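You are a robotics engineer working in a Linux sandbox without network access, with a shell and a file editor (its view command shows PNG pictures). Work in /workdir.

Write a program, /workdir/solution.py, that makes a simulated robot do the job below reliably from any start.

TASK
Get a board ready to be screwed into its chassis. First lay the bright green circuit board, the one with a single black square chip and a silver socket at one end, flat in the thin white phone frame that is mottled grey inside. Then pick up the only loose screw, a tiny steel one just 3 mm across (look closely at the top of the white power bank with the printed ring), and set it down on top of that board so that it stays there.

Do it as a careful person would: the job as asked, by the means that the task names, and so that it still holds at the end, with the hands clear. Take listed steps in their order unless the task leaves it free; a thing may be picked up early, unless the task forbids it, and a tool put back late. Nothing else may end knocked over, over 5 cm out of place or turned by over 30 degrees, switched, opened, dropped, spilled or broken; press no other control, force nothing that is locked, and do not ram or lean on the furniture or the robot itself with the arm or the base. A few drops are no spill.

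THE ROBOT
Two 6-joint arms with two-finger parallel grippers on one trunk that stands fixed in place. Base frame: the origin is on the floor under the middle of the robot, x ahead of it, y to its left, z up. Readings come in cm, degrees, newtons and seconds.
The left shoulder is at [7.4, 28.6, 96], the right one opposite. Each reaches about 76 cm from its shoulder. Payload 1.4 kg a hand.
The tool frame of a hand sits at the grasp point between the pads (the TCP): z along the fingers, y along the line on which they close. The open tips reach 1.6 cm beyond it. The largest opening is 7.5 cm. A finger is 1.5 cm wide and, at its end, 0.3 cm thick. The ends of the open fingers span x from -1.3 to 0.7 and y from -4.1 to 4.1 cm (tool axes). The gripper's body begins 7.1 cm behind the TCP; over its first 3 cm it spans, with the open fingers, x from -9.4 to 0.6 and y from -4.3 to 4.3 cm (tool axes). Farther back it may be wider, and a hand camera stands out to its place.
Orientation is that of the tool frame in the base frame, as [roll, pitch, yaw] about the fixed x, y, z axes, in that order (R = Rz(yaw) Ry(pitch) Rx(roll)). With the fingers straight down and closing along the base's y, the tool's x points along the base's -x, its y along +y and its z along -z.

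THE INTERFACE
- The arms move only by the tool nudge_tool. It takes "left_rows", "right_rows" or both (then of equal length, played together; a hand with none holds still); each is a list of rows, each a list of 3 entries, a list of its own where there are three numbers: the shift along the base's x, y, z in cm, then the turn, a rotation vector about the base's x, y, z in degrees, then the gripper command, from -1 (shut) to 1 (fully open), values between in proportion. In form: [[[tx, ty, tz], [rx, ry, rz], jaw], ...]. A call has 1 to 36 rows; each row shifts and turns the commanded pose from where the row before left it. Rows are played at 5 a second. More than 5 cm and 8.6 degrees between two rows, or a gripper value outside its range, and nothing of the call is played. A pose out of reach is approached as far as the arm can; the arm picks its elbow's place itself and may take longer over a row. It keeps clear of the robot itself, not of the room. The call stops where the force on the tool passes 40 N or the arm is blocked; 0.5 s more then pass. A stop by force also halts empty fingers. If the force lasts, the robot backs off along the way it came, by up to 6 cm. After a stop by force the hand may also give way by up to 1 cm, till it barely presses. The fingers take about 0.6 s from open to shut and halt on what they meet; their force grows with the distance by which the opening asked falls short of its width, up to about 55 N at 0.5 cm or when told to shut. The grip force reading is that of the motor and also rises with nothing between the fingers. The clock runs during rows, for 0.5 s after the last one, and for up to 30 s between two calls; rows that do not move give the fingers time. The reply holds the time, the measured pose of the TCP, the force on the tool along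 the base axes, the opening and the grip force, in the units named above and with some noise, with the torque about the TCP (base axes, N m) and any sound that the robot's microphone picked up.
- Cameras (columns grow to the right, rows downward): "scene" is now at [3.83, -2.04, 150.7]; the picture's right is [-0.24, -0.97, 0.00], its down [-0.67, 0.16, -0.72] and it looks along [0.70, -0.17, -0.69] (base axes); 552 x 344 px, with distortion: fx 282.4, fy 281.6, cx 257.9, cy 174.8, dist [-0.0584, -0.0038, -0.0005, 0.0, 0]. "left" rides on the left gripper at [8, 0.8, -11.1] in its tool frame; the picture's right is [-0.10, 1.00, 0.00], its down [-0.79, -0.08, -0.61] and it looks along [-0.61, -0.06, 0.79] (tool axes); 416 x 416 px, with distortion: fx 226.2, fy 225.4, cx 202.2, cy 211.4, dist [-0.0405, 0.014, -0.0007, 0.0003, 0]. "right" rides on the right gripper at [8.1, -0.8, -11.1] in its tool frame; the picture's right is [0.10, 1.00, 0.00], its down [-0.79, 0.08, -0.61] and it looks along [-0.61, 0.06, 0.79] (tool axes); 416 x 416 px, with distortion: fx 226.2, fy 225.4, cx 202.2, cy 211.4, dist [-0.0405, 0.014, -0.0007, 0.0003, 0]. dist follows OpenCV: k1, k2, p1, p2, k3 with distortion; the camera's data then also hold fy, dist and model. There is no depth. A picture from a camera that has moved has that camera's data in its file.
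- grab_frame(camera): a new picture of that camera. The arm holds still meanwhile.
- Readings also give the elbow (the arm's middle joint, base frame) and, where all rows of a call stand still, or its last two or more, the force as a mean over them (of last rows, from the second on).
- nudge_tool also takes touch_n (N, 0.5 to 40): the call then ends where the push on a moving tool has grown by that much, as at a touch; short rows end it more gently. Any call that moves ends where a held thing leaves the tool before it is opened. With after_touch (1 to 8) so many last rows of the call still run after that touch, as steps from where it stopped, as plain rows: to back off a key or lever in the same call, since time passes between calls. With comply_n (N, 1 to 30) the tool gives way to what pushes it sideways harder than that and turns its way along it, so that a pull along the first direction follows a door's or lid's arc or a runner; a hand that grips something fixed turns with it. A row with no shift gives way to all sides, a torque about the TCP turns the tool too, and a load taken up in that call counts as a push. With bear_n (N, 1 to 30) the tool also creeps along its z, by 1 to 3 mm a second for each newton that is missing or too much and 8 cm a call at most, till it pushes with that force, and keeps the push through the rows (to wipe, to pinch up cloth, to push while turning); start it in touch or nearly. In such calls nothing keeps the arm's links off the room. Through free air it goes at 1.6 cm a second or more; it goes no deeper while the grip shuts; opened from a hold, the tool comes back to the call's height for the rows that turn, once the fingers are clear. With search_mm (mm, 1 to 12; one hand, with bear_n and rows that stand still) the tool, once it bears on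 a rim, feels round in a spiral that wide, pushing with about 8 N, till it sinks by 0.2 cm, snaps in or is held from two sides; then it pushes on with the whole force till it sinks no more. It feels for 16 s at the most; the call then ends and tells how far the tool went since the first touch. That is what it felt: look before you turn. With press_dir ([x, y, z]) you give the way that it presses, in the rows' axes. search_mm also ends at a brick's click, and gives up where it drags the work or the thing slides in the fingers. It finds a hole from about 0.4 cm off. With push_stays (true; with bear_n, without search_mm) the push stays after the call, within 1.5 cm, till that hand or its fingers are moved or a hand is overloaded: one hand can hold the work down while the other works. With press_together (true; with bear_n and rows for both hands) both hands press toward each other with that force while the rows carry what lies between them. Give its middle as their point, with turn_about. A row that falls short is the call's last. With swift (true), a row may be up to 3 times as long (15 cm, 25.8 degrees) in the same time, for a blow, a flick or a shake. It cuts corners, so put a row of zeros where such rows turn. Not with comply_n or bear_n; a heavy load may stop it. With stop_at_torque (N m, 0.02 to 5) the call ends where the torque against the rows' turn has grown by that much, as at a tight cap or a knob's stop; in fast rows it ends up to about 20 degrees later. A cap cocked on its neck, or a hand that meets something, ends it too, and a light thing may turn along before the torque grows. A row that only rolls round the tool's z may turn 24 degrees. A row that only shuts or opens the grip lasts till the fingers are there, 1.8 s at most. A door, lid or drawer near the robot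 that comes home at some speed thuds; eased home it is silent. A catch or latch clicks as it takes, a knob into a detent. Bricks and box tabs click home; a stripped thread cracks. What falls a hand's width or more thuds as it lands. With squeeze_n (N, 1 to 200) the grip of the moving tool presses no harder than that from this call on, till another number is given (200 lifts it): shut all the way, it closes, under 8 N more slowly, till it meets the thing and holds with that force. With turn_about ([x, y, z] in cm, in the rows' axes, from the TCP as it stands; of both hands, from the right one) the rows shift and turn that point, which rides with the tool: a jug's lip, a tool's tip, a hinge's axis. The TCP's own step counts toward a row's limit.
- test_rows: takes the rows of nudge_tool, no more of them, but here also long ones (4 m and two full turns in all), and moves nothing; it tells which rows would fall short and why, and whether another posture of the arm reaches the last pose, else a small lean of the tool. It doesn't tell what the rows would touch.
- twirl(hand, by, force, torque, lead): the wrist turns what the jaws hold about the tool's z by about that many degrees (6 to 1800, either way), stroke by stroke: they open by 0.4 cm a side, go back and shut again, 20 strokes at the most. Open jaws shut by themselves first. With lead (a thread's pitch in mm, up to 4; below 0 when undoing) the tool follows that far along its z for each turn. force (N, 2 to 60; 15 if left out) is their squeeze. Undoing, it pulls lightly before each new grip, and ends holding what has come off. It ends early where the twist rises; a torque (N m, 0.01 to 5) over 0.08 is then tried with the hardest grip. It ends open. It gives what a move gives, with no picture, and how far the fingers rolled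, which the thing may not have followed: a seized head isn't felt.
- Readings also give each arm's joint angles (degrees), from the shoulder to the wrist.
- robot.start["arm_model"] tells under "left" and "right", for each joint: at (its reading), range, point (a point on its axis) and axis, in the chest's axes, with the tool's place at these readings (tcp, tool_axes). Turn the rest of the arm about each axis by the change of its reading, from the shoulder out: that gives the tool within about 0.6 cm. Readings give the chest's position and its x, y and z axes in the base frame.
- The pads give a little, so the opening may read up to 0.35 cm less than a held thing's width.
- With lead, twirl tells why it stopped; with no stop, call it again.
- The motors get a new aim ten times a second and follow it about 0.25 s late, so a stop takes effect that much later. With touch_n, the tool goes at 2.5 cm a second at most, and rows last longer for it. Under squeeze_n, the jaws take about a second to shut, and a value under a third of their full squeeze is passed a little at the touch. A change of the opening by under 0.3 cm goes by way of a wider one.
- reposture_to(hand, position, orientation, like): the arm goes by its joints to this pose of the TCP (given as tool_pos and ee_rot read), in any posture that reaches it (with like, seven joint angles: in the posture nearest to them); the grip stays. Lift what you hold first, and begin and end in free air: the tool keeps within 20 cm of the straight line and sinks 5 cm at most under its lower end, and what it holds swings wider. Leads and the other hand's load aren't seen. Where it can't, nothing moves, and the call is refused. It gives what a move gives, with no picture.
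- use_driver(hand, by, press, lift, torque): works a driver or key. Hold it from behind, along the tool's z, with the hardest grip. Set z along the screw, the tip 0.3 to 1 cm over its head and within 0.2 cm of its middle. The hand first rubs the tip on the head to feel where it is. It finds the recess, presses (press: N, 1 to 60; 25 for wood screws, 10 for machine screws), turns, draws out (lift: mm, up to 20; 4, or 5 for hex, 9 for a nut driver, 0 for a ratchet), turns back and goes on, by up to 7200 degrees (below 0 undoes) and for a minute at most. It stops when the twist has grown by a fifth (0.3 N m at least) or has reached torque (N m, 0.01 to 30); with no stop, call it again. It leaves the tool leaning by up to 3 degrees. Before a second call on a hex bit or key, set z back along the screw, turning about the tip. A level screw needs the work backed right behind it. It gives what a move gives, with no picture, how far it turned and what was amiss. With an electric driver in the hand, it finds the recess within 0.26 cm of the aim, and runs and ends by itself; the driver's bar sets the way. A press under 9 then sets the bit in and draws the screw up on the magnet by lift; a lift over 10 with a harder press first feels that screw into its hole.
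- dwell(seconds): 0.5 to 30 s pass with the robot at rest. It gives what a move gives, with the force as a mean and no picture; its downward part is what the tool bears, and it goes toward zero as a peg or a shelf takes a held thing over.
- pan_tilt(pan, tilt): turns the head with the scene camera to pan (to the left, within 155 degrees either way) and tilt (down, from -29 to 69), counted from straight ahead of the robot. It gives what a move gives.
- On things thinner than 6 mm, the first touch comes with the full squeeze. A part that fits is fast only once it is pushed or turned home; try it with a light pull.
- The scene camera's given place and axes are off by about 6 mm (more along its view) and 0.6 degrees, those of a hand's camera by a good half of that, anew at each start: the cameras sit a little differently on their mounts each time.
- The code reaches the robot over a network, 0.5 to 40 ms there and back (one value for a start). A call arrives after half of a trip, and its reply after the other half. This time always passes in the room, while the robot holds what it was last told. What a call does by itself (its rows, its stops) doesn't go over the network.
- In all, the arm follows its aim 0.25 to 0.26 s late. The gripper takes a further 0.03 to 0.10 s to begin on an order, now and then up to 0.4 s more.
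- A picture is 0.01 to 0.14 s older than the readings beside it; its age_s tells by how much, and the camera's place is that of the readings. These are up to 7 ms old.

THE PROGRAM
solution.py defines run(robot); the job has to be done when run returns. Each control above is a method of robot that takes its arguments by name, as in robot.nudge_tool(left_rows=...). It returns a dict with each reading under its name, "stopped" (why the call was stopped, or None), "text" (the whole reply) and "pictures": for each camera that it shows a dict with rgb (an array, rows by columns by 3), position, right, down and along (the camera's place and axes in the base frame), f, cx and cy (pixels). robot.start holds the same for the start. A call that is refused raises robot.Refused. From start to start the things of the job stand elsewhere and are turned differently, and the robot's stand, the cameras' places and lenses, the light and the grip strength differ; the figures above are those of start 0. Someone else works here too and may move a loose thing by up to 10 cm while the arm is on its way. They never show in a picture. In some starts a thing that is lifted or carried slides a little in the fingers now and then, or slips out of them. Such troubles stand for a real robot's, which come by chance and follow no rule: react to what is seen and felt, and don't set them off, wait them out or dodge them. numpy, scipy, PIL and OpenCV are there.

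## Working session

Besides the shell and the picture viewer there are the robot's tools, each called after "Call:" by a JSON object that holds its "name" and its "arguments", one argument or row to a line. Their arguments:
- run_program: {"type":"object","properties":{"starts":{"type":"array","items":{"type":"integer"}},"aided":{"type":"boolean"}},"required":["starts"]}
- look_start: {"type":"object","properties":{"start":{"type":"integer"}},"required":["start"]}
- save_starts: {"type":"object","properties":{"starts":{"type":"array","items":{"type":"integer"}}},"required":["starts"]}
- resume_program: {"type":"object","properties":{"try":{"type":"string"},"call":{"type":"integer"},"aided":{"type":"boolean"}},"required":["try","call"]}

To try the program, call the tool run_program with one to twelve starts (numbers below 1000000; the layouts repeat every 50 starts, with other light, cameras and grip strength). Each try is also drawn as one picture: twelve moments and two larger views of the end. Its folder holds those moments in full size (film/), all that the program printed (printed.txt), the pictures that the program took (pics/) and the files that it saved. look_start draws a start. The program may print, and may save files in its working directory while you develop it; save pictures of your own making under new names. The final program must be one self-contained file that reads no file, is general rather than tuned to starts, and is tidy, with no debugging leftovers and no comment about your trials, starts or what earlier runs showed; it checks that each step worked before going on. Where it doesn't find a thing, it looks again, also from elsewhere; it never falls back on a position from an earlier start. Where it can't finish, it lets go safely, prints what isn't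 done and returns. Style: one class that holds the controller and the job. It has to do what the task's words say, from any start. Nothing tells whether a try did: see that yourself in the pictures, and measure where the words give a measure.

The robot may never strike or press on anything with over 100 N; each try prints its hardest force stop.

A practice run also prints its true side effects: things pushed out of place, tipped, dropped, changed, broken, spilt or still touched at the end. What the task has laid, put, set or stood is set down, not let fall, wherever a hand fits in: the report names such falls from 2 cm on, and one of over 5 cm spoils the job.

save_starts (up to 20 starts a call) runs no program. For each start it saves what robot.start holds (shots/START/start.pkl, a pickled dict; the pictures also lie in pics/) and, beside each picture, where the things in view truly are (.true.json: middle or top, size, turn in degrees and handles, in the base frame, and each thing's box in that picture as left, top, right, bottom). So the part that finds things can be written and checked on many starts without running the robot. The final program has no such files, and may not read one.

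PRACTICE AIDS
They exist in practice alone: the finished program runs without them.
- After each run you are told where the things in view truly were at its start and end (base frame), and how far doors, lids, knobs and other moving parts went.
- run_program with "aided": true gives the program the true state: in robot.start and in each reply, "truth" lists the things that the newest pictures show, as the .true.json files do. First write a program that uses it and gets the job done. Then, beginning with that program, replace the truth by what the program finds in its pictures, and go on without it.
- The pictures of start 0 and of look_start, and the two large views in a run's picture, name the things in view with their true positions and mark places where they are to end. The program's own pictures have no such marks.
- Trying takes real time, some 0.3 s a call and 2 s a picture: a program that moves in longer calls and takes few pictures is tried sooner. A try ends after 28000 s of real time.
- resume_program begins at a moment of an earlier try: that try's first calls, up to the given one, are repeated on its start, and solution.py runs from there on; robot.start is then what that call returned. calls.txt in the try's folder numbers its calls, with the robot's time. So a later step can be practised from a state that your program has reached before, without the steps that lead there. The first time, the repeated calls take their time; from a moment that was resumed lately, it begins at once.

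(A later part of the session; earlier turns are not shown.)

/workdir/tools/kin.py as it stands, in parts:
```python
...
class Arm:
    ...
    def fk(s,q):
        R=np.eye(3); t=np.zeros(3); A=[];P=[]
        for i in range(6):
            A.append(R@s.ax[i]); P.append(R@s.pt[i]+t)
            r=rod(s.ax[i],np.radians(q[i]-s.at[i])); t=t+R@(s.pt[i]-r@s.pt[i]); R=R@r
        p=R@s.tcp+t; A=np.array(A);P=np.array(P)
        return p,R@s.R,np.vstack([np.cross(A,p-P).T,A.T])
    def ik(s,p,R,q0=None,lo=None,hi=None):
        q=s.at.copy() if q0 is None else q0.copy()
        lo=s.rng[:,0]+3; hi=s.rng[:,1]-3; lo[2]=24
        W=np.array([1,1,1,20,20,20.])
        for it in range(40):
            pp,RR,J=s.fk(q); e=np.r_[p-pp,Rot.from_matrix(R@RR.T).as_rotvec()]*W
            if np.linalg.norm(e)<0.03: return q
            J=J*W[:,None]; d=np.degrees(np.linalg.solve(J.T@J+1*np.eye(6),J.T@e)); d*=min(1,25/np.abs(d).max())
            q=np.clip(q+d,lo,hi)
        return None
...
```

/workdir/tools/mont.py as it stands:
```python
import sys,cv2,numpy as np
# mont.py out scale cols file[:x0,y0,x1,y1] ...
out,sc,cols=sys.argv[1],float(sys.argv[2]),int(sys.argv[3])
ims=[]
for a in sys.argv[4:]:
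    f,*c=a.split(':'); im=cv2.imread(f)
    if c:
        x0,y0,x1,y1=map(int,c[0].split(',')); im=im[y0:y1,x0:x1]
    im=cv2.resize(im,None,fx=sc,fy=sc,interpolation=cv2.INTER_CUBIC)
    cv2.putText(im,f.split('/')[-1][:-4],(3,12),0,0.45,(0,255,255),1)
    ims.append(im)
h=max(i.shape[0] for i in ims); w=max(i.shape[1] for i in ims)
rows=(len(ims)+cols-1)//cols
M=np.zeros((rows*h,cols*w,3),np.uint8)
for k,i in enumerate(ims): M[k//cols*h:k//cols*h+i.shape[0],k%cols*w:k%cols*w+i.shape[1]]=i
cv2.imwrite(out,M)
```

```bash
cd /workdir; P=runs/004_start0/pics; ls $P/*.png | xargs -n1 basename | tr '\n' ' '; python3 tools/mont.py view/a.png 1.5 2 $(ls $P/*left.png | tail -3) $(ls $P/*scene.png | tail -1); python3 - <<'E'
import pickle
L=pickle.load(open('/workdir/runs/004_start0/log.pkl','rb'))
for c,p,r,t in L:
    print(c,r['clock'],[(x['centre'],x['yaw']) for x in t if 'board' in x['name']],[x for x in t if 'screw' in x['name']])
E
```

```text
000_left.png 000_right.png 000_scene.png 005_left.png 006_scene.png 008_left.png 010_left.png 016_right.png 018_right.png 020_right.png 022_right.png 025_right.png 027_right.png 029_right.png 032_right.png 034_right.png 036_right.png 039_right.png 041_right.png 044_right.png 046_right.png 048_right.png 051_right.png 053_right.png 055_right.png left 7.2 [([44.2, -21.7, 76.3], -178.0)] []
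scene 7.2 [([44.2, -21.7, 76.3], -178.0)] []
left 8.5 [([44.2, -21.7, 76.3], -178.0)] []
left 10.1 [([44.2, -21.7, 76.3], -178.0)] []
right 18.6 [([44.2, -21.7, 76.3], -178.0)] []
right 20.0 [([46.3, -15.8, 76.3], -177.0)] []
right 21.1 [([46.3, -15.8, 76.3], -177.0)] []
right 22.2 [([46.3, -15.8, 76.3], -177.0)] []
right 23.8 [([46.3, -15.8, 76.3], -177.0)] []
right 25.1 [([46.3, -15.8, 76.3], -177.0)] []
right 27.6 [([46.3, -15.8, 76.3], -177.0)] []
right 30.1 [([46.3, -15.8, 76.3], -177.0)] []
right 32.5 [([46.3, -15.8, 76.3], -177.0)] []
right 34.0 [([46.3, -15.8, 76.3], -177.0)] []
right 36.1 [([46.3, -15.8, 76.3], -177.0)] []
right 39.5 [([46.3, -15.8, 76.3], -177.0)] []
right 42.0 [([46.3, -15.8, 76.3], -177.0)] []
right 44.4 [([46.3, -15.8, 76.3], -177.0)] []
right 46.7 [([46.3, -15.8, 76.3], -177.0)] []
right 48.2 [([46.3, -15.8, 76.3], -177.0)] []
right 50.6 [([46.3, -15.8, 76.3], -177.0)] []
right 53.1 [([46.3, -15.8, 76.3], -177.0)] []
```

View /workdir/view/a.png

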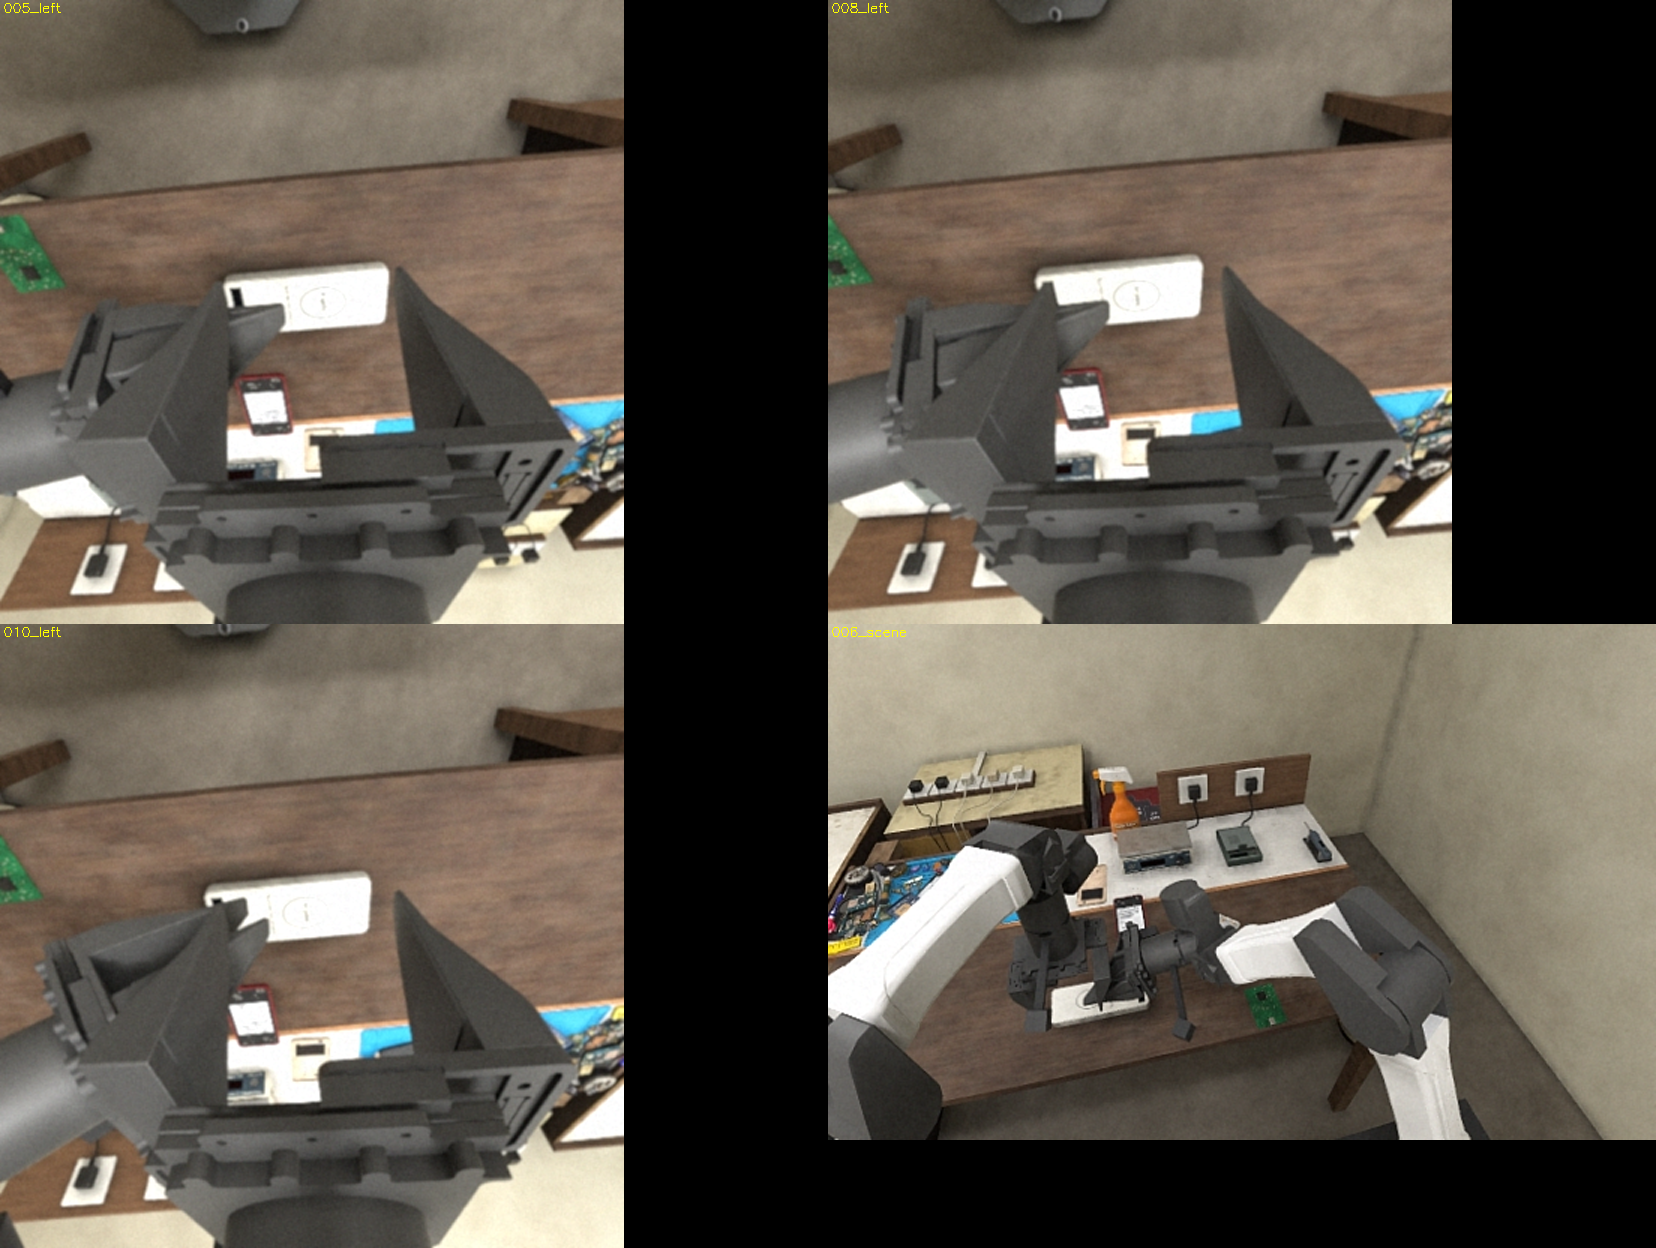

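```bash
cd /workdir; P=runs/004_start0/pics; head -3 runs/004_start0/printed.txt; python3 tools/mont.py view/a.png 6 2 $P/008_left.png:100,170,210,260 $P/010_left.png:100,160,210,250;  python3 - <<'E'
import pickle
L=pickle.load(open('/workdir/runs/004_start0/log.pkl','rb'))
for c,p,r,t in L[:4]:
    print({k:v for k,v in r.items() if k!='truth'})
E
```

```text
left cmd [ 45  14 102] err [-8.17 -4.83 -2.21] rot [-1.  -1.2 -0. ] F [-9.0, 3.8, -5.4] None [] 1.5
right cmd [ 38 -10  99] err [ 0.4  -0.22  0.06] rot [-0.2 -0.6 -0.5] F [1.2, -1.1, 1.0] None [] 4.8
right cmd [38  9 99] err [ 0.69 -1.07 -0.37] rot [-0.9  0.4 -1.6] F [-2.1, -5.9, 0.1] None [] 7.2
{'stopped': None, 'clock': 7.2, 'left_tool_pos': [37.15, 9.67, 99.76], 'left_ee_rot': [179.9, 1.9, 179.6], 'left_ft_force': [-5.1, 3.1, -1.9], 'left_mean force': [-4.67, 3.64, -2.41], 'left_torque': [-0.39, -0.56, 0.09], 'left_opening': 7.47, 'left_finger_force': 0.1, 'left_joint angles': [30.2, 31.1, 0.0, 60.5, 86.8, 91.0, 29.8], 'left_elbow': [19.5, 22.11, 118.63], 'right_tool_pos': [38.69, 7.93, 98.63], 'right_ee_rot': [100.9, -0.4, 178.4], 'right_ft_force': [-2.1, -5.9, 0.1], 'right_mean force': [-3.46, -6.55, 0.59], 'right_torque': [0.03, 0.01, 0.09], 'right_opening': 0.0, 'right_finger_force': 41.8, 'right_joint angles': [30.4, 29.6, 0.0, 109.8, -29.4, 33.5, 73.5], 'right_elbow': [19.0, -22.41, 118.98], "right joints allow a turn about the tool's z of": [40.0, -190.0], 'chest position': [0.02, 0.0, 95.99], 'chest axes': [[1.0, 0.0, 0.0], [0.0, 1.0, 0.0], [0.0, 0.0, 1.0]], 'head pan, tilt': [-13.6, 43.6]}
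{'stopped': None, 'clock': 7.2, 'left_tool_pos': [37.15, 9.67, 99.76], 'left_ee_rot': [179.9, 1.9, 179.6], 'left_ft_force': [-5.1, 3.1, -1.9], 'left_mean force': [-4.67, 3.64, -2.41], 'left_torque': [-0.39, -0.56, 0.09], 'left_opening': 7.47, 'left_finger_force': 0.1, 'left_joint angles': [30.2, 31.1, 0.0, 60.5, 86.8, 91.0, 29.8], 'left_elbow': [19.5, 22.11, 118.63], 'right_tool_pos': [38.69, 7.93, 98.63], 'right_ee_rot': [100.9, -0.4, 178.4], 'right_ft_force': [-2.1, -5.9, 0.1], 'right_mean force': [-3.46, -6.55, 0.59], 'right_torque': [0.03, 0.01, 0.09], 'right_opening': 0.0, 'right_finger_force': 41.8, 'right_joint angles': [30.4, 29.6, 0.0, 109.8, -29.4, 33.5, 73.5], 'right_elbow': [19.0, -22.41, 118.98], "right joints allow a turn about the tool's z of": [40.0, -190.0], 'chest position': [0.02, 0.0, 95.99], 'chest axes': [[1.0, 0.0, 0.0], [0.0, 1.0, 0.0], [0.0, 0.0, 1.0]], 'head pan, tilt': [-13.6, 43.6]}
{'stopped': None, 'clock': 8.5, 'left_tool_pos': [37.69, 10.59, 99.81], 'left_ee_rot': [178.7, 2.8, 180.0], 'left_ft_force': [-3.7, 6.6, -1.0], 'left_mean force': [-4.09, 6.79, -0.38], 'left_torque': [-0.76, -0.86, 0.11], 'left_opening': 7.44, 'left_finger_force': 0.2, 'left_joint angles': [29.3, 30.9, 0.0, 60.5, 86.8, 92.6, 29.3], 'left_elbow': [19.6, 22.42, 118.6], 'right_tool_pos': [39.35, 8.99, 98.7], 'right_ee_rot': [105.7, -4.6, 175.6], 'right_ft_force': [-3.1, -9.6, -7.4], 'right_mean force': [-3.11, -9.9, -7.08], 'right_torque': [0.16, -0.02, 0.04], 'right_opening': 0.0, 'right_finger_force': 41.3, 'right_joint angles': [31.6, 29.4, 0.0, 105.1, -18.3, 37.6, 73.5], 'right_elbow': [18.69, -22.19, 119.01], "right joints allow a turn about the tool's z of": [40.0, -50.0], 'chest position': [0.02, 0.0, 95.99], 'chest axes': [[1.0, 0.0, 0.0], [0.0, 1.0, 0.0], [0.0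, 0.0, 1.0]], 'head pan, tilt': [-13.6, 43.6]}
{'stopped': None, 'clock': 10.1, 'left_tool_pos': [37.9, 10.82, 100.27], 'left_ee_rot': [178.6, 3.8, -179.9], 'left_ft_force': [-3.2, 7.5, 0.9], 'left_mean force': [-4.12, 7.72, 0.4], 'left_torque': [-0.77, -0.98, 0.07], 'left_opening': 7.44, 'left_finger_force': 0.1, 'left_joint angles': [29.1, 30.4, 0.0, 60.1, 86.8, 93.1, 29.1], 'left_elbow': [19.41, 22.51, 118.78], 'right_tool_pos': [39.67, 8.43, 98.05], 'right_ee_rot': [122.9, -3.1, 174.5], 'right_ft_force': [-0.5, -7.8, -7.1], 'right_mean force': [-1.44, -9.19, -7.59], 'right_torque': [0.2, 0.03, 0.07], 'right_opening': 1.83, 'right_finger_force': 0.1, 'right_joint angles': [32.9, 29.4, 0.0, 89.7, 18.3, 47.5, 57.3], 'right_elbow': [18.6, -21.9, 118.99], "right joints allow a turn about the tool's z of": [50.0, -20.0], 'chest position': [0.02, 0.0, 95.99], 'chest axes': [[1.0, 0.0, 0.0], [0.0, 1.0, 0.0], [0.0, 0.0, 1.0]], 'head pan, tilt': [-13.6, 43.6]}
```

View /workdir/view/a.png

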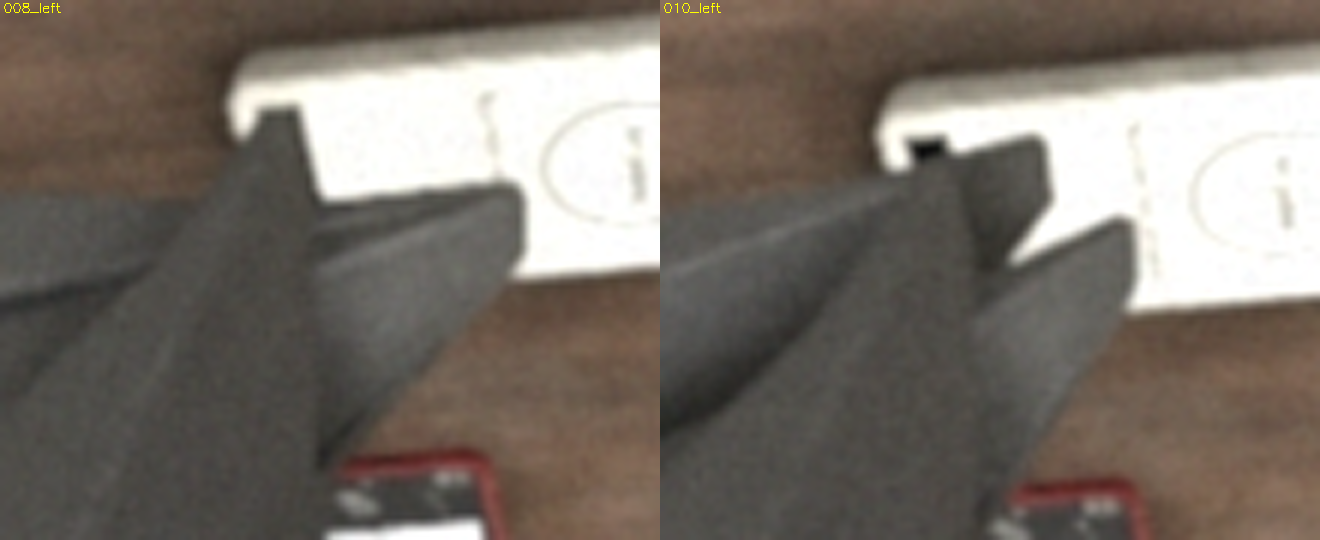

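```bash
cd /workdir; cat > tools/vis.py <<'E'
import numpy as np, cv2
from scipy.spatial.transform import Rotation as Rot
from scipy.optimize import least_squares
from scipy.ndimage import map_coordinates
def rv(v): return Rot.from_rotvec(v,degrees=True).as_matrix()
def KD(p): return np.array([[p['f'],0,p['cx']],[0,p['fy'],p['cy']],[0,0,1]]),np.array(p['dist'],float)
def camR(p): return Rot.from_matrix(np.array([p['right'],p['down'],p['along']]).T).as_matrix()
def projc(p,X):
    X=np.atleast_2d(X); x=X[:,0]/X[:,2]; y=X[:,1]/X[:,2]; r=x*x+y*y; k1,k2,p1,p2,k3=p['dist']
    s=1+k1*r+k2*r*r+k3*r**3
    return np.c_[p['f']*(x*s+2*p1*x*y+p2*(r+2*x*x))+p['cx'],p['fy']*(y*s+p1*(r+2*y*y)+2*p2*x*y)+p['cy']]
def rays(p,uv):
    K,D=KD(p); n=cv2.undistortPoints(np.asarray(uv,float).reshape(-1,1,2),K,D).reshape(-1,2)
    return np.c_[n,np.ones(len(n))]
def onplane(p,uv,z):
    d=rays(p,uv)@camR(p).T; c=np.array(p['position']); return c+d*((z-c[2])/d[:,2])[:,None]
def outline(L,W,H,cam,corner,n=25):
    P=[];N=[]
    for ax,s in ((0,1),(0,-1),(1,1),(1,-1)):
        h=(L/2,W/2); t=np.linspace(-h[1-ax]+corner,h[1-ax]-corner,n)
        q=np.zeros((n,3)); q[:,ax]=s*h[ax]; q[:,1-ax]=t; q[:,2]=0 if cam[ax]*s>h[ax] else H
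        nn=np.zeros((n,3)); nn[:,ax]=s; P.append(q);N.append(nn)
    return np.vstack(P),np.vstack(N)
def fit(p,sig,R,t,L,W,H,corner,ok=None,ranges=(8,4,2,2),minjump=10):
    # R,t: object->camera
    for rng in ranges:
        P,N=outline(L,W,H,-R.T@t,corner)
        T=np.cross(N,[0,0,1])
        u=projc(p,P@R.T+t); tt=projc(p,(P+0.01*T)@R.T+t)-u; nn=projc(p,(P+0.01*N)@R.T+t)-u
        n=np.c_[tt[:,1],-tt[:,0]]; n/=np.linalg.norm(n,axis=1)[:,None]; n*=np.sign((n*nn).sum(1))[:,None]
        s=np.arange(-rng-2,rng+2.01,0.25); q=u[:,None]+n[:,None]*s[None,:,None]
        v=map_coordinates(sig,[q[...,1],q[...,0]],order=1,mode='nearest')
        g=v[:,:-8]-v[:,8:]; sc=s[4:-4]; k=g.argmax(1); 
        w=np.clip(g-0.5*g.max(1)[:,None],0,None)*(np.abs(sc[None]-sc[k][:,None])<2.5); off=(w*sc).sum(1)/(w.sum(1)+1e-9)
        good=(g.max(1)>minjump)&(q.min((1,2))>1)&(q.max((1,2))<414)
        if ok is not None: good&=map_coordinates(ok.astype(float),[q[...,1],q[...,0]],order=0).min(1)>0
        e=u+n*off[:,None]
        f=lambda x: (((projc(p,P@(rv(x[:3])@R).T+t+x[3:])-e)*n).sum(1))[good]
        r=least_squares(f,np.zeros(6),loss='soft_l1',f_scale=0.3)
        R=rv(r.x[:3])@R; t=t+r.x[3:]
    return R,t,np.sqrt(np.mean(r.fun**2)),good.sum(),e[good]
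E
cat > /tmp/e.py <<'E'
import sys,pickle; sys.path.insert(0,'/workdir/tools')
from vis import *
np.set_printoptions(precision=2,suppress=True,linewidth=200)
L=pickle.load(open('/workdir/runs/004_start0/log.pkl','rb'))
ims=[]
for c,p,r,t in L[4:]:
    b=[x for x in t if 'board' in x['name']][0]; Rb=rv([0,0,b['yaw']]); tb=np.array(b['centre'])-[0,0,.3]
    im=p['rgb'].astype(float); sig=im[...,1]-im[...,0]
    m=cv2.morphologyEx((sig>20).astype(np.uint8),cv2.MORPH_CLOSE,np.ones((5,5))); cs,_=cv2.findContours(m,cv2.RETR_EXTERNAL,cv2.CHAIN_APPROX_NONE); cc=max(cs,key=cv2.contourArea)[:,0]
    W=onplane(p,cc,76.16); (cx,cy),(w,h),a=cv2.minAreaRect(W[:,:2].astype(np.float32))
    if w<h: a+=90
    if abs((a-b['yaw']+180)%360-180)>90: a+=180
    C=camR(p); R=C.T@rv([0,0,a]); tt=C.T@(np.array([cx,cy,76])-p['position'])
    R,tt,rms,n,e=fit(p,sig,R,tt,9,6,0.16,0.4,ranges=(12,8,4,2,2))
    Ct=Rb@R.T; pt=tb-Ct@tt
    dR=Ct@C.T; tcp=np.array(r['right_tool_pos']); tcpt=pt+dR@(tcp-p['position'])
    print(np.array(r['right_joint angles'])[[0,1,3,4,5,6]],'rot',Rot.from_matrix(dR).as_rotvec(degrees=True),'cam',pt-p['position'],'tcp',tcpt-tcp,'rms %.2f'%rms,n,np.round([w,h],1))
    v=p['rgb'][...,::-1].copy()
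    for q in e: v[int(round(q[1])),int(round(q[0]))]=(0,0,255)
    ims.append(v)
cv2.imwrite('/workdir/view/a.png',np.vstack([np.hstack(ims[i*4:i*4+4]) for i in range(1,4)]))
E
python3 /tmp/e.py
```

```text
[12.1 28.6 95.3 56.  89.5 11.8] rot [-0.68  1.39 -0.46] cam [ 0.43 -0.08  0.03] tcp [ 0.17 -0.28 -0.17] rms 0.16 100 [9.4 6.1]
[11.8 36.6 92.5 50.8 89.8 11.8] rot [-0.85  1.47 -0.36] cam [0.37 0.08 0.12] tcp [ 0.09 -0.14 -0.1 ] rms 0.21 78 [9.5 3.5]
[11.5 40.9 90.1 49.  89.8 11.6] rot [-0.66  1.54 -0.33] cam [0.43 0.03 0.07] tcp [ 0.13 -0.15 -0.15] rms 0.19 75 [9.5 6.2]
[11.6 38.2 91.5 50.5 89.8 11.6] rot [-0.64  1.28 -0.52] cam [ 0.37 -0.06 -0.06] tcp [ 0.12 -0.25 -0.24] rms 0.16 75 [9.5 6.2]
[ 13.2  24.7 115.2  21.3  94.3  12.5] rot [-0.58  1.63 -0.62] cam [ 0.19 -0.19 -0.07] tcp [-0.03 -0.39 -0.39] rms 0.18 81 [9.9 6.4]
[ 14.3  19.  126.6   5.9  96.9  12.6] rot [-0.61  1.54 -0.62] cam [ 0.07 -0.27 -0.1 ] tcp [-0.08 -0.47 -0.44] rms 0.45 91 [10.3  6.6]
[10.4 59.7 59.2 80.2 86.9  9.7] rot [-27.52 -62.75 -20.23] cam [  9.09   9.97 -18.79] tcp [17.22  2.63 -7.08] rms 0.00 2 [9.2 2.8]
[ 13.8  39.7  91.2  49.7  90.3 -30.6] rot [-0.63  2.17 -0.35] cam [ 0.45 -0.26  0.14] tcp [ 0.05 -0.41 -0.12] rms 0.45 76 [9.5 6.3]
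[ 15.2  36.8  96.3  47.5  90.  -74.3] rot [-8.73  4.41  2.13] cam [2.27 0.34 4.26] tcp [ 1.1  -1.5   3.28] rms 1.04 95 [9.1 6.3]
[  6.9  33.3 100.7  44.1  70.2 -82.6] rot [-9.51  5.26  4.63] cam [ 3.6  -1.71  6.12] tcp [ 1.95 -3.28  4.52] rms 1.10 91 [8.8 6.4]
[  15.2   33.4   99.9   46.    89.6 -104.4] rot [14.63  3.09 78.53] cam [18.69 14.77 -0.68] tcp [13.81  6.5   0.56] rms 1.07 100 [5.8 6.3]
[  9.3  26.3 112.5  25.6  78.5 -34.7] rot [-0.44  2.55  0.27] cam [ 0.21 -0.32  0.21] tcp [-0.19 -0.35 -0.17] rms 0.24 81 [9.9 6.5]
[11.4 38.9 90.8 49.7 89.7 11.1] rot [-0.62  1.36 -0.55] cam [ 0.43 -0.12  0.05] tcp [ 0.17 -0.32 -0.15] rms 0.13 76 [9.4 6.2]
[ 9.7 38.4 93.5 48.7 90.1 53.9] rot [-0.88  1.42 -0.27] cam [ 0.45 -0.11 -0.21] tcp [ 0.15 -0.32 -0.28] rms 0.20 84 [9.6 6.2]
[ 8.9 35.  99.1 46.6 90.2 98.6] rot [-1.17  2.18 -0.51] cam [ 0.61 -0.4  -0.46] tcp [ 0.12 -0.63 -0.31] rms 0.09 96 [9.4 6.3]
[ 17.1  37.3  92.4  55.9 108.9 107.9] rot [-1.56  1.48 -0.64] cam [ 0.63 -0.45 -0.4 ] tcp [ 0.3  -0.67 -0.11] rms 0.21 97 [9.3 6.2]
[ 17.   29.6 107.   34.1 107.9  60.6] rot [-0.82  1.3  -0.28] cam [ 0.3  -0.33 -0.25] tcp [ 0.09 -0.48 -0.33] rms 0.17 97 [9.8 6.3]
[11.6 38.9 90.8 49.6 90.1 11.6] rot [-0.68  1.3  -0.36] cam [ 0.4  -0.01  0.02] tcp [ 0.15 -0.19 -0.17] rms 0.15 76 [9.4 6.2]
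```

View /workdir/view/a.png

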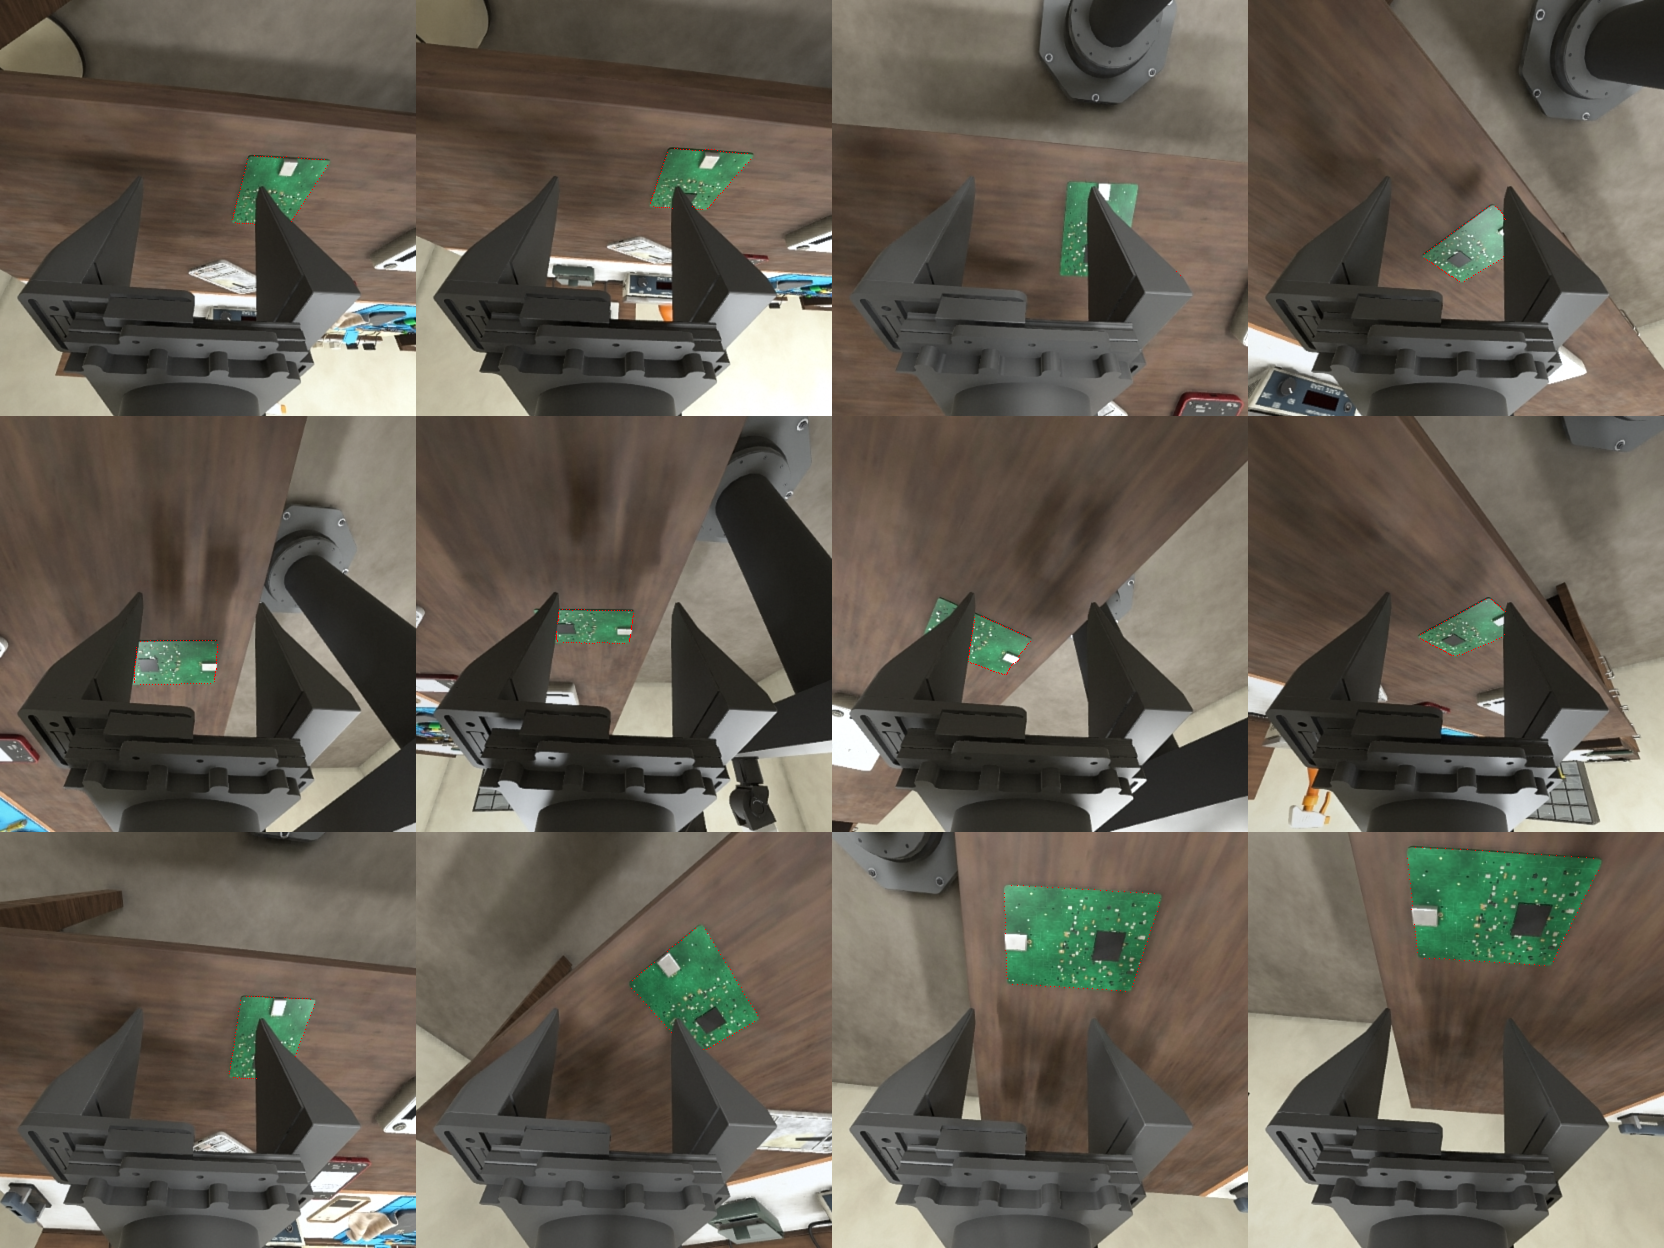

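```bash
cd /workdir; P=runs/003_start0/pics; python3 tools/mont.py view/a.png 4 2 $P/002_left.png:100,150,280,240 $P/007_left.png:20,80,200,220 runs/004_start0/pics/008_left.png:110,150,290,240 shots/0/pics/000_left.png:150,210,330,290; grep "^pic left" runs/003_start0/printed.txt | cut -c1-250
```

```text
pic left [('charging board', [44.2, -21.7, 76.3]), ('white phone frame', [68.2, -15.0, 76.3]), ('wireless power bank', [52.9, 10.0, 76.9]), ('power bank button', [55.4, 1.9, 77.9]), ('red opened phone', [73.5, 2.0, 76.4])]
pic left [('charging board', [44.2, -21.7, 76.3]), ('white phone frame', [68.2, -15.0, 76.3]), ('wireless power bank', [52.9, 10.0, 76.9]), ('power bank button', [55.4, 1.9, 77.9]), ('red opened phone', [73.5, 2.0, 76.4]), ('gold back cover', [88.0, 
pic left [('charging board', [44.2, -21.7, 76.3]), ('white phone frame', [68.2, -15.0, 76.3]), ('tiny loose screw', [51.4, 4.0, 77.9]), ('wireless power bank', [52.9, 10.0, 76.9]), ('power bank button', [55.4, 1.9, 77.9]), ('red opened phone', [73.5,
pic left [('charging board', [44.2, -21.7, 76.3]), ('white phone frame', [68.2, -15.0, 76.3]), ('tiny loose screw', [51.4, 4.0, 77.9]), ('wireless power bank', [52.9, 10.0, 76.9]), ('power bank button', [55.4, 1.9, 77.9]), ('red opened phone', [73.5,
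```

View /workdir/view/a.png

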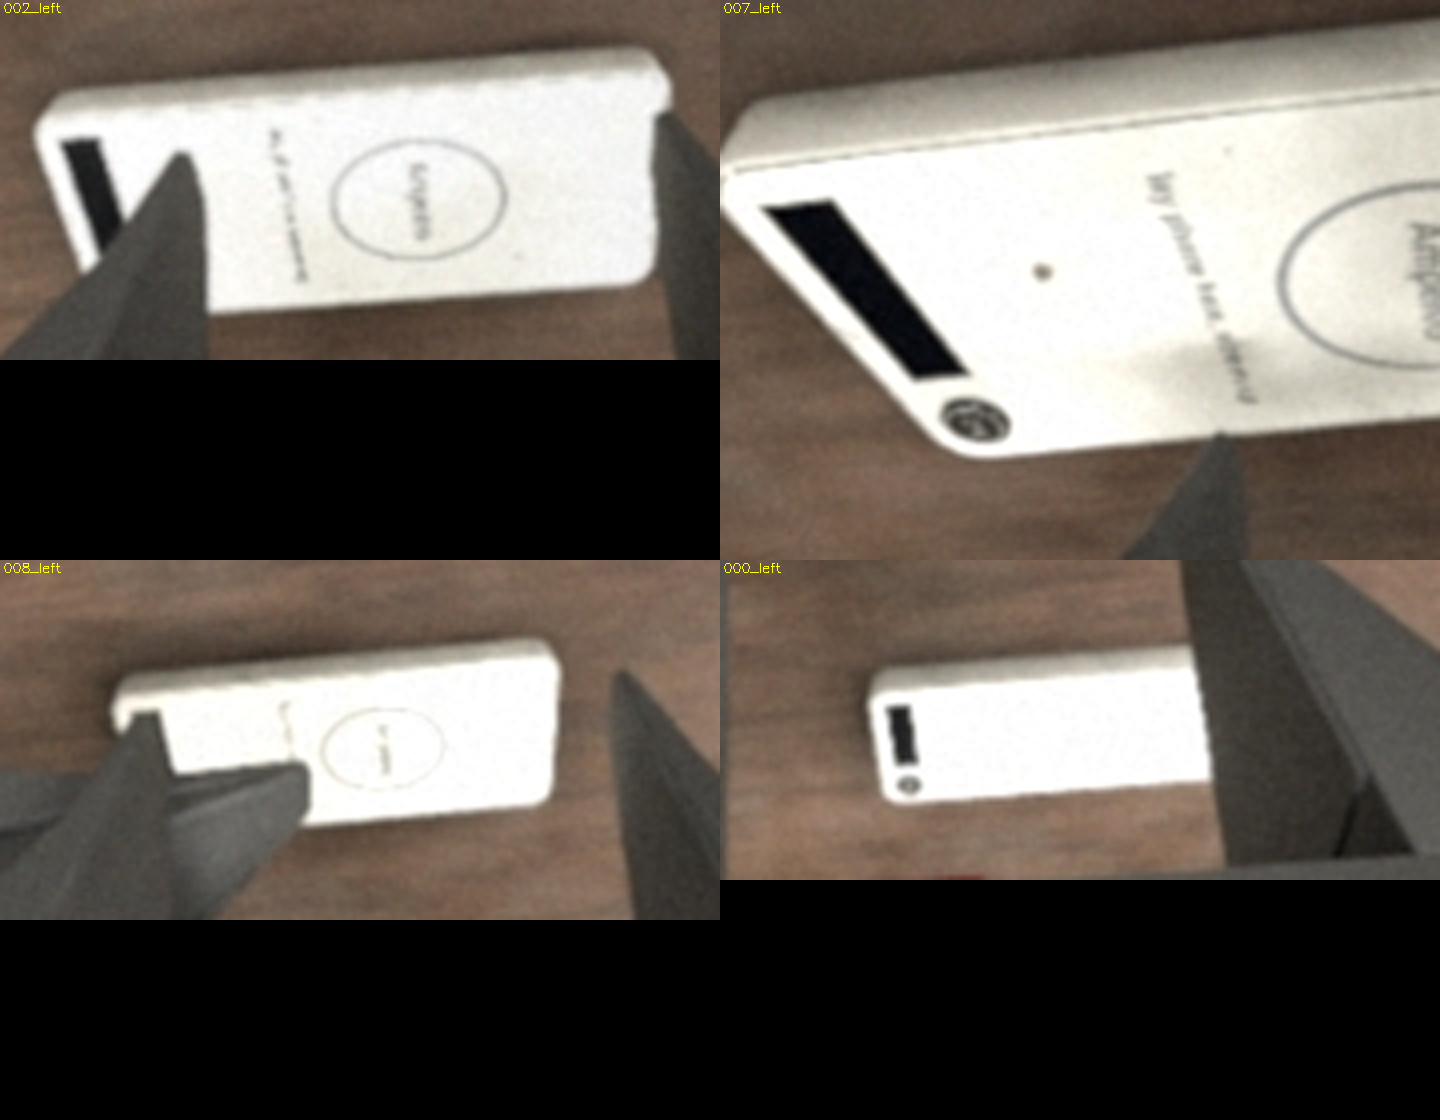

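```bash
cd /workdir; cat > tools/base2.py <<'E'
import pickle
import numpy as np
from scipy.spatial.transform import Rotation as Rot
np.set_printoptions(precision=2,suppress=True,linewidth=200)
def rv(v): return Rot.from_rotvec(v,degrees=True).as_matrix()
def lg(R): return Rot.from_matrix(R).as_rotvec(degrees=True)
def RR(e): return Rot.from_euler('xyz',e,degrees=True).as_matrix()
DOWN=np.diag([-1.,1,-1])
Rz=lambda a: rv([0,0,a]); Ry=lambda a: rv([0,a,0]); Rx=lambda a: rv([a,0,0])
E
sed -n '/^def rod/,/^def truth/p' tools/kin.py | head -n -1 | sed 's/np.linalg.norm(e)<0.03/np.linalg.norm(e)<0.002/; s/+1\*np.eye/+0.1*np.eye/; s/lo\[2\]=24/lo[2]=16/' >> tools/base2.py
cat >> tools/base2.py <<'E'
class C:
    def __init__(s,robot):
        s.r=robot; s.last=robot.start; s.log=[]
        s.cmd={h:s.pose(h) for h in ('left','right')}
        s.A={h:Arm(robot.start,h) for h in ('left','right')}
    def pose(s,h): return np.array(s.last[h+'_tool_pos']),RR(s.last[h+'_ee_rot'])
    def qr(s,h): return np.array(s.last[h+'_joint angles'])[[0,1,3,4,5,6]]
    def q(s,h): return s.A[h].ik(*s.pose(h),s.qr(h))
    def qc(s,h): return s.A[h].ik(*s.cmd[h],s.qr(h))
    def path(s,h,poses,jaw=1,still=1,step=3,**kw):
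        rows=[]
        for p,R in poses:
            p0,R0=s.cmd[h]
            d=np.array(p)-p0; w=lg(R@R0.T)
            n=int(max(1,np.ceil(np.linalg.norm(d)/step),np.ceil(np.linalg.norm(w)/7)))
            rows+=[[list(d/n),list(w/n),jaw]]*n
            s.cmd[h]=(np.array(p,float),R)
        rows+=[[[0,0,0],[0,0,0],jaw]]*still
        for i in range(0,len(rows),36):
            s.last=s.r.nudge_tool(**{h+'_rows':rows[i:i+36]},**kw)
    def go(s,h,p,R,jaw=1,**kw):
        s.path(h,[(p,R)],jaw,**kw); s.say(h)
    def say(s,h,tag=''):
        L=s.last; p,R=s.cmd[h]; pp,Rr=s.pose(h)
        print(tag,h[0],'at',pp,'err',pp-p,'rot',np.round(lg(Rr@R.T),1),'F',L[h+'_ft_force'],'T',L[h+'_torque'],'op',L[h+'_opening'],L[h+'_finger_force'],L['stopped'],L['clock'])
    def pic(s,c):
        r=s.r.grab_frame(camera=c)
        s.log.append((c,r['pictures'][c],{k:v for k,v in s.last.items() if k not in('pictures','text')},r.get('truth'))); pickle.dump(s.log,open('log.pkl','wb'))
        return r
    def truth(s,c,name):
        for t in s.pic(c)['truth']:
            if name in t['name']: return t
E
cat tools/base2.py > solution.py; cat >> solution.py <<'E'
def run(robot):
    c=C(robot); h='right'; a=c.A[h]
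    c.go(h,[48,-22,88],DOWN)
    q0=c.qc(h); print('q0',q0)
    def goq(qs,still=1):
        c.path(h,[a.fk(q)[:2] for q in qs],still=still); return c.q(h)-q0
    for k in list(np.arange(0,2.01,.25))+list(np.arange(1.75,-1,-.25))+list(np.arange(-1,0.01,.25)):
        print('step %.2f'%k,goq([q0+k])-k,c.last[h+'_ft_force'])
    for amp,n in ((1.5,8),(1.5,12),(-1.5,8),(1,6),(-1,6),(2,16)):
        print('dither',amp,n,goq([q0+amp*(-1)**i*(1-i/n) for i in range(n+1)]),c.pose(h)[0])
    for amp,n in ((1.2,6),(-1.2,6),(1.2,10)):
        print('dither slow',amp,n,goq([q0+amp*(-1)**(i//2)*(1-i//2/n) for i in range(2*n+1)]),c.pose(h)[0])
    print('wait',goq([q0],10),goq([q0],20))
E
```

```text
(no output)
```

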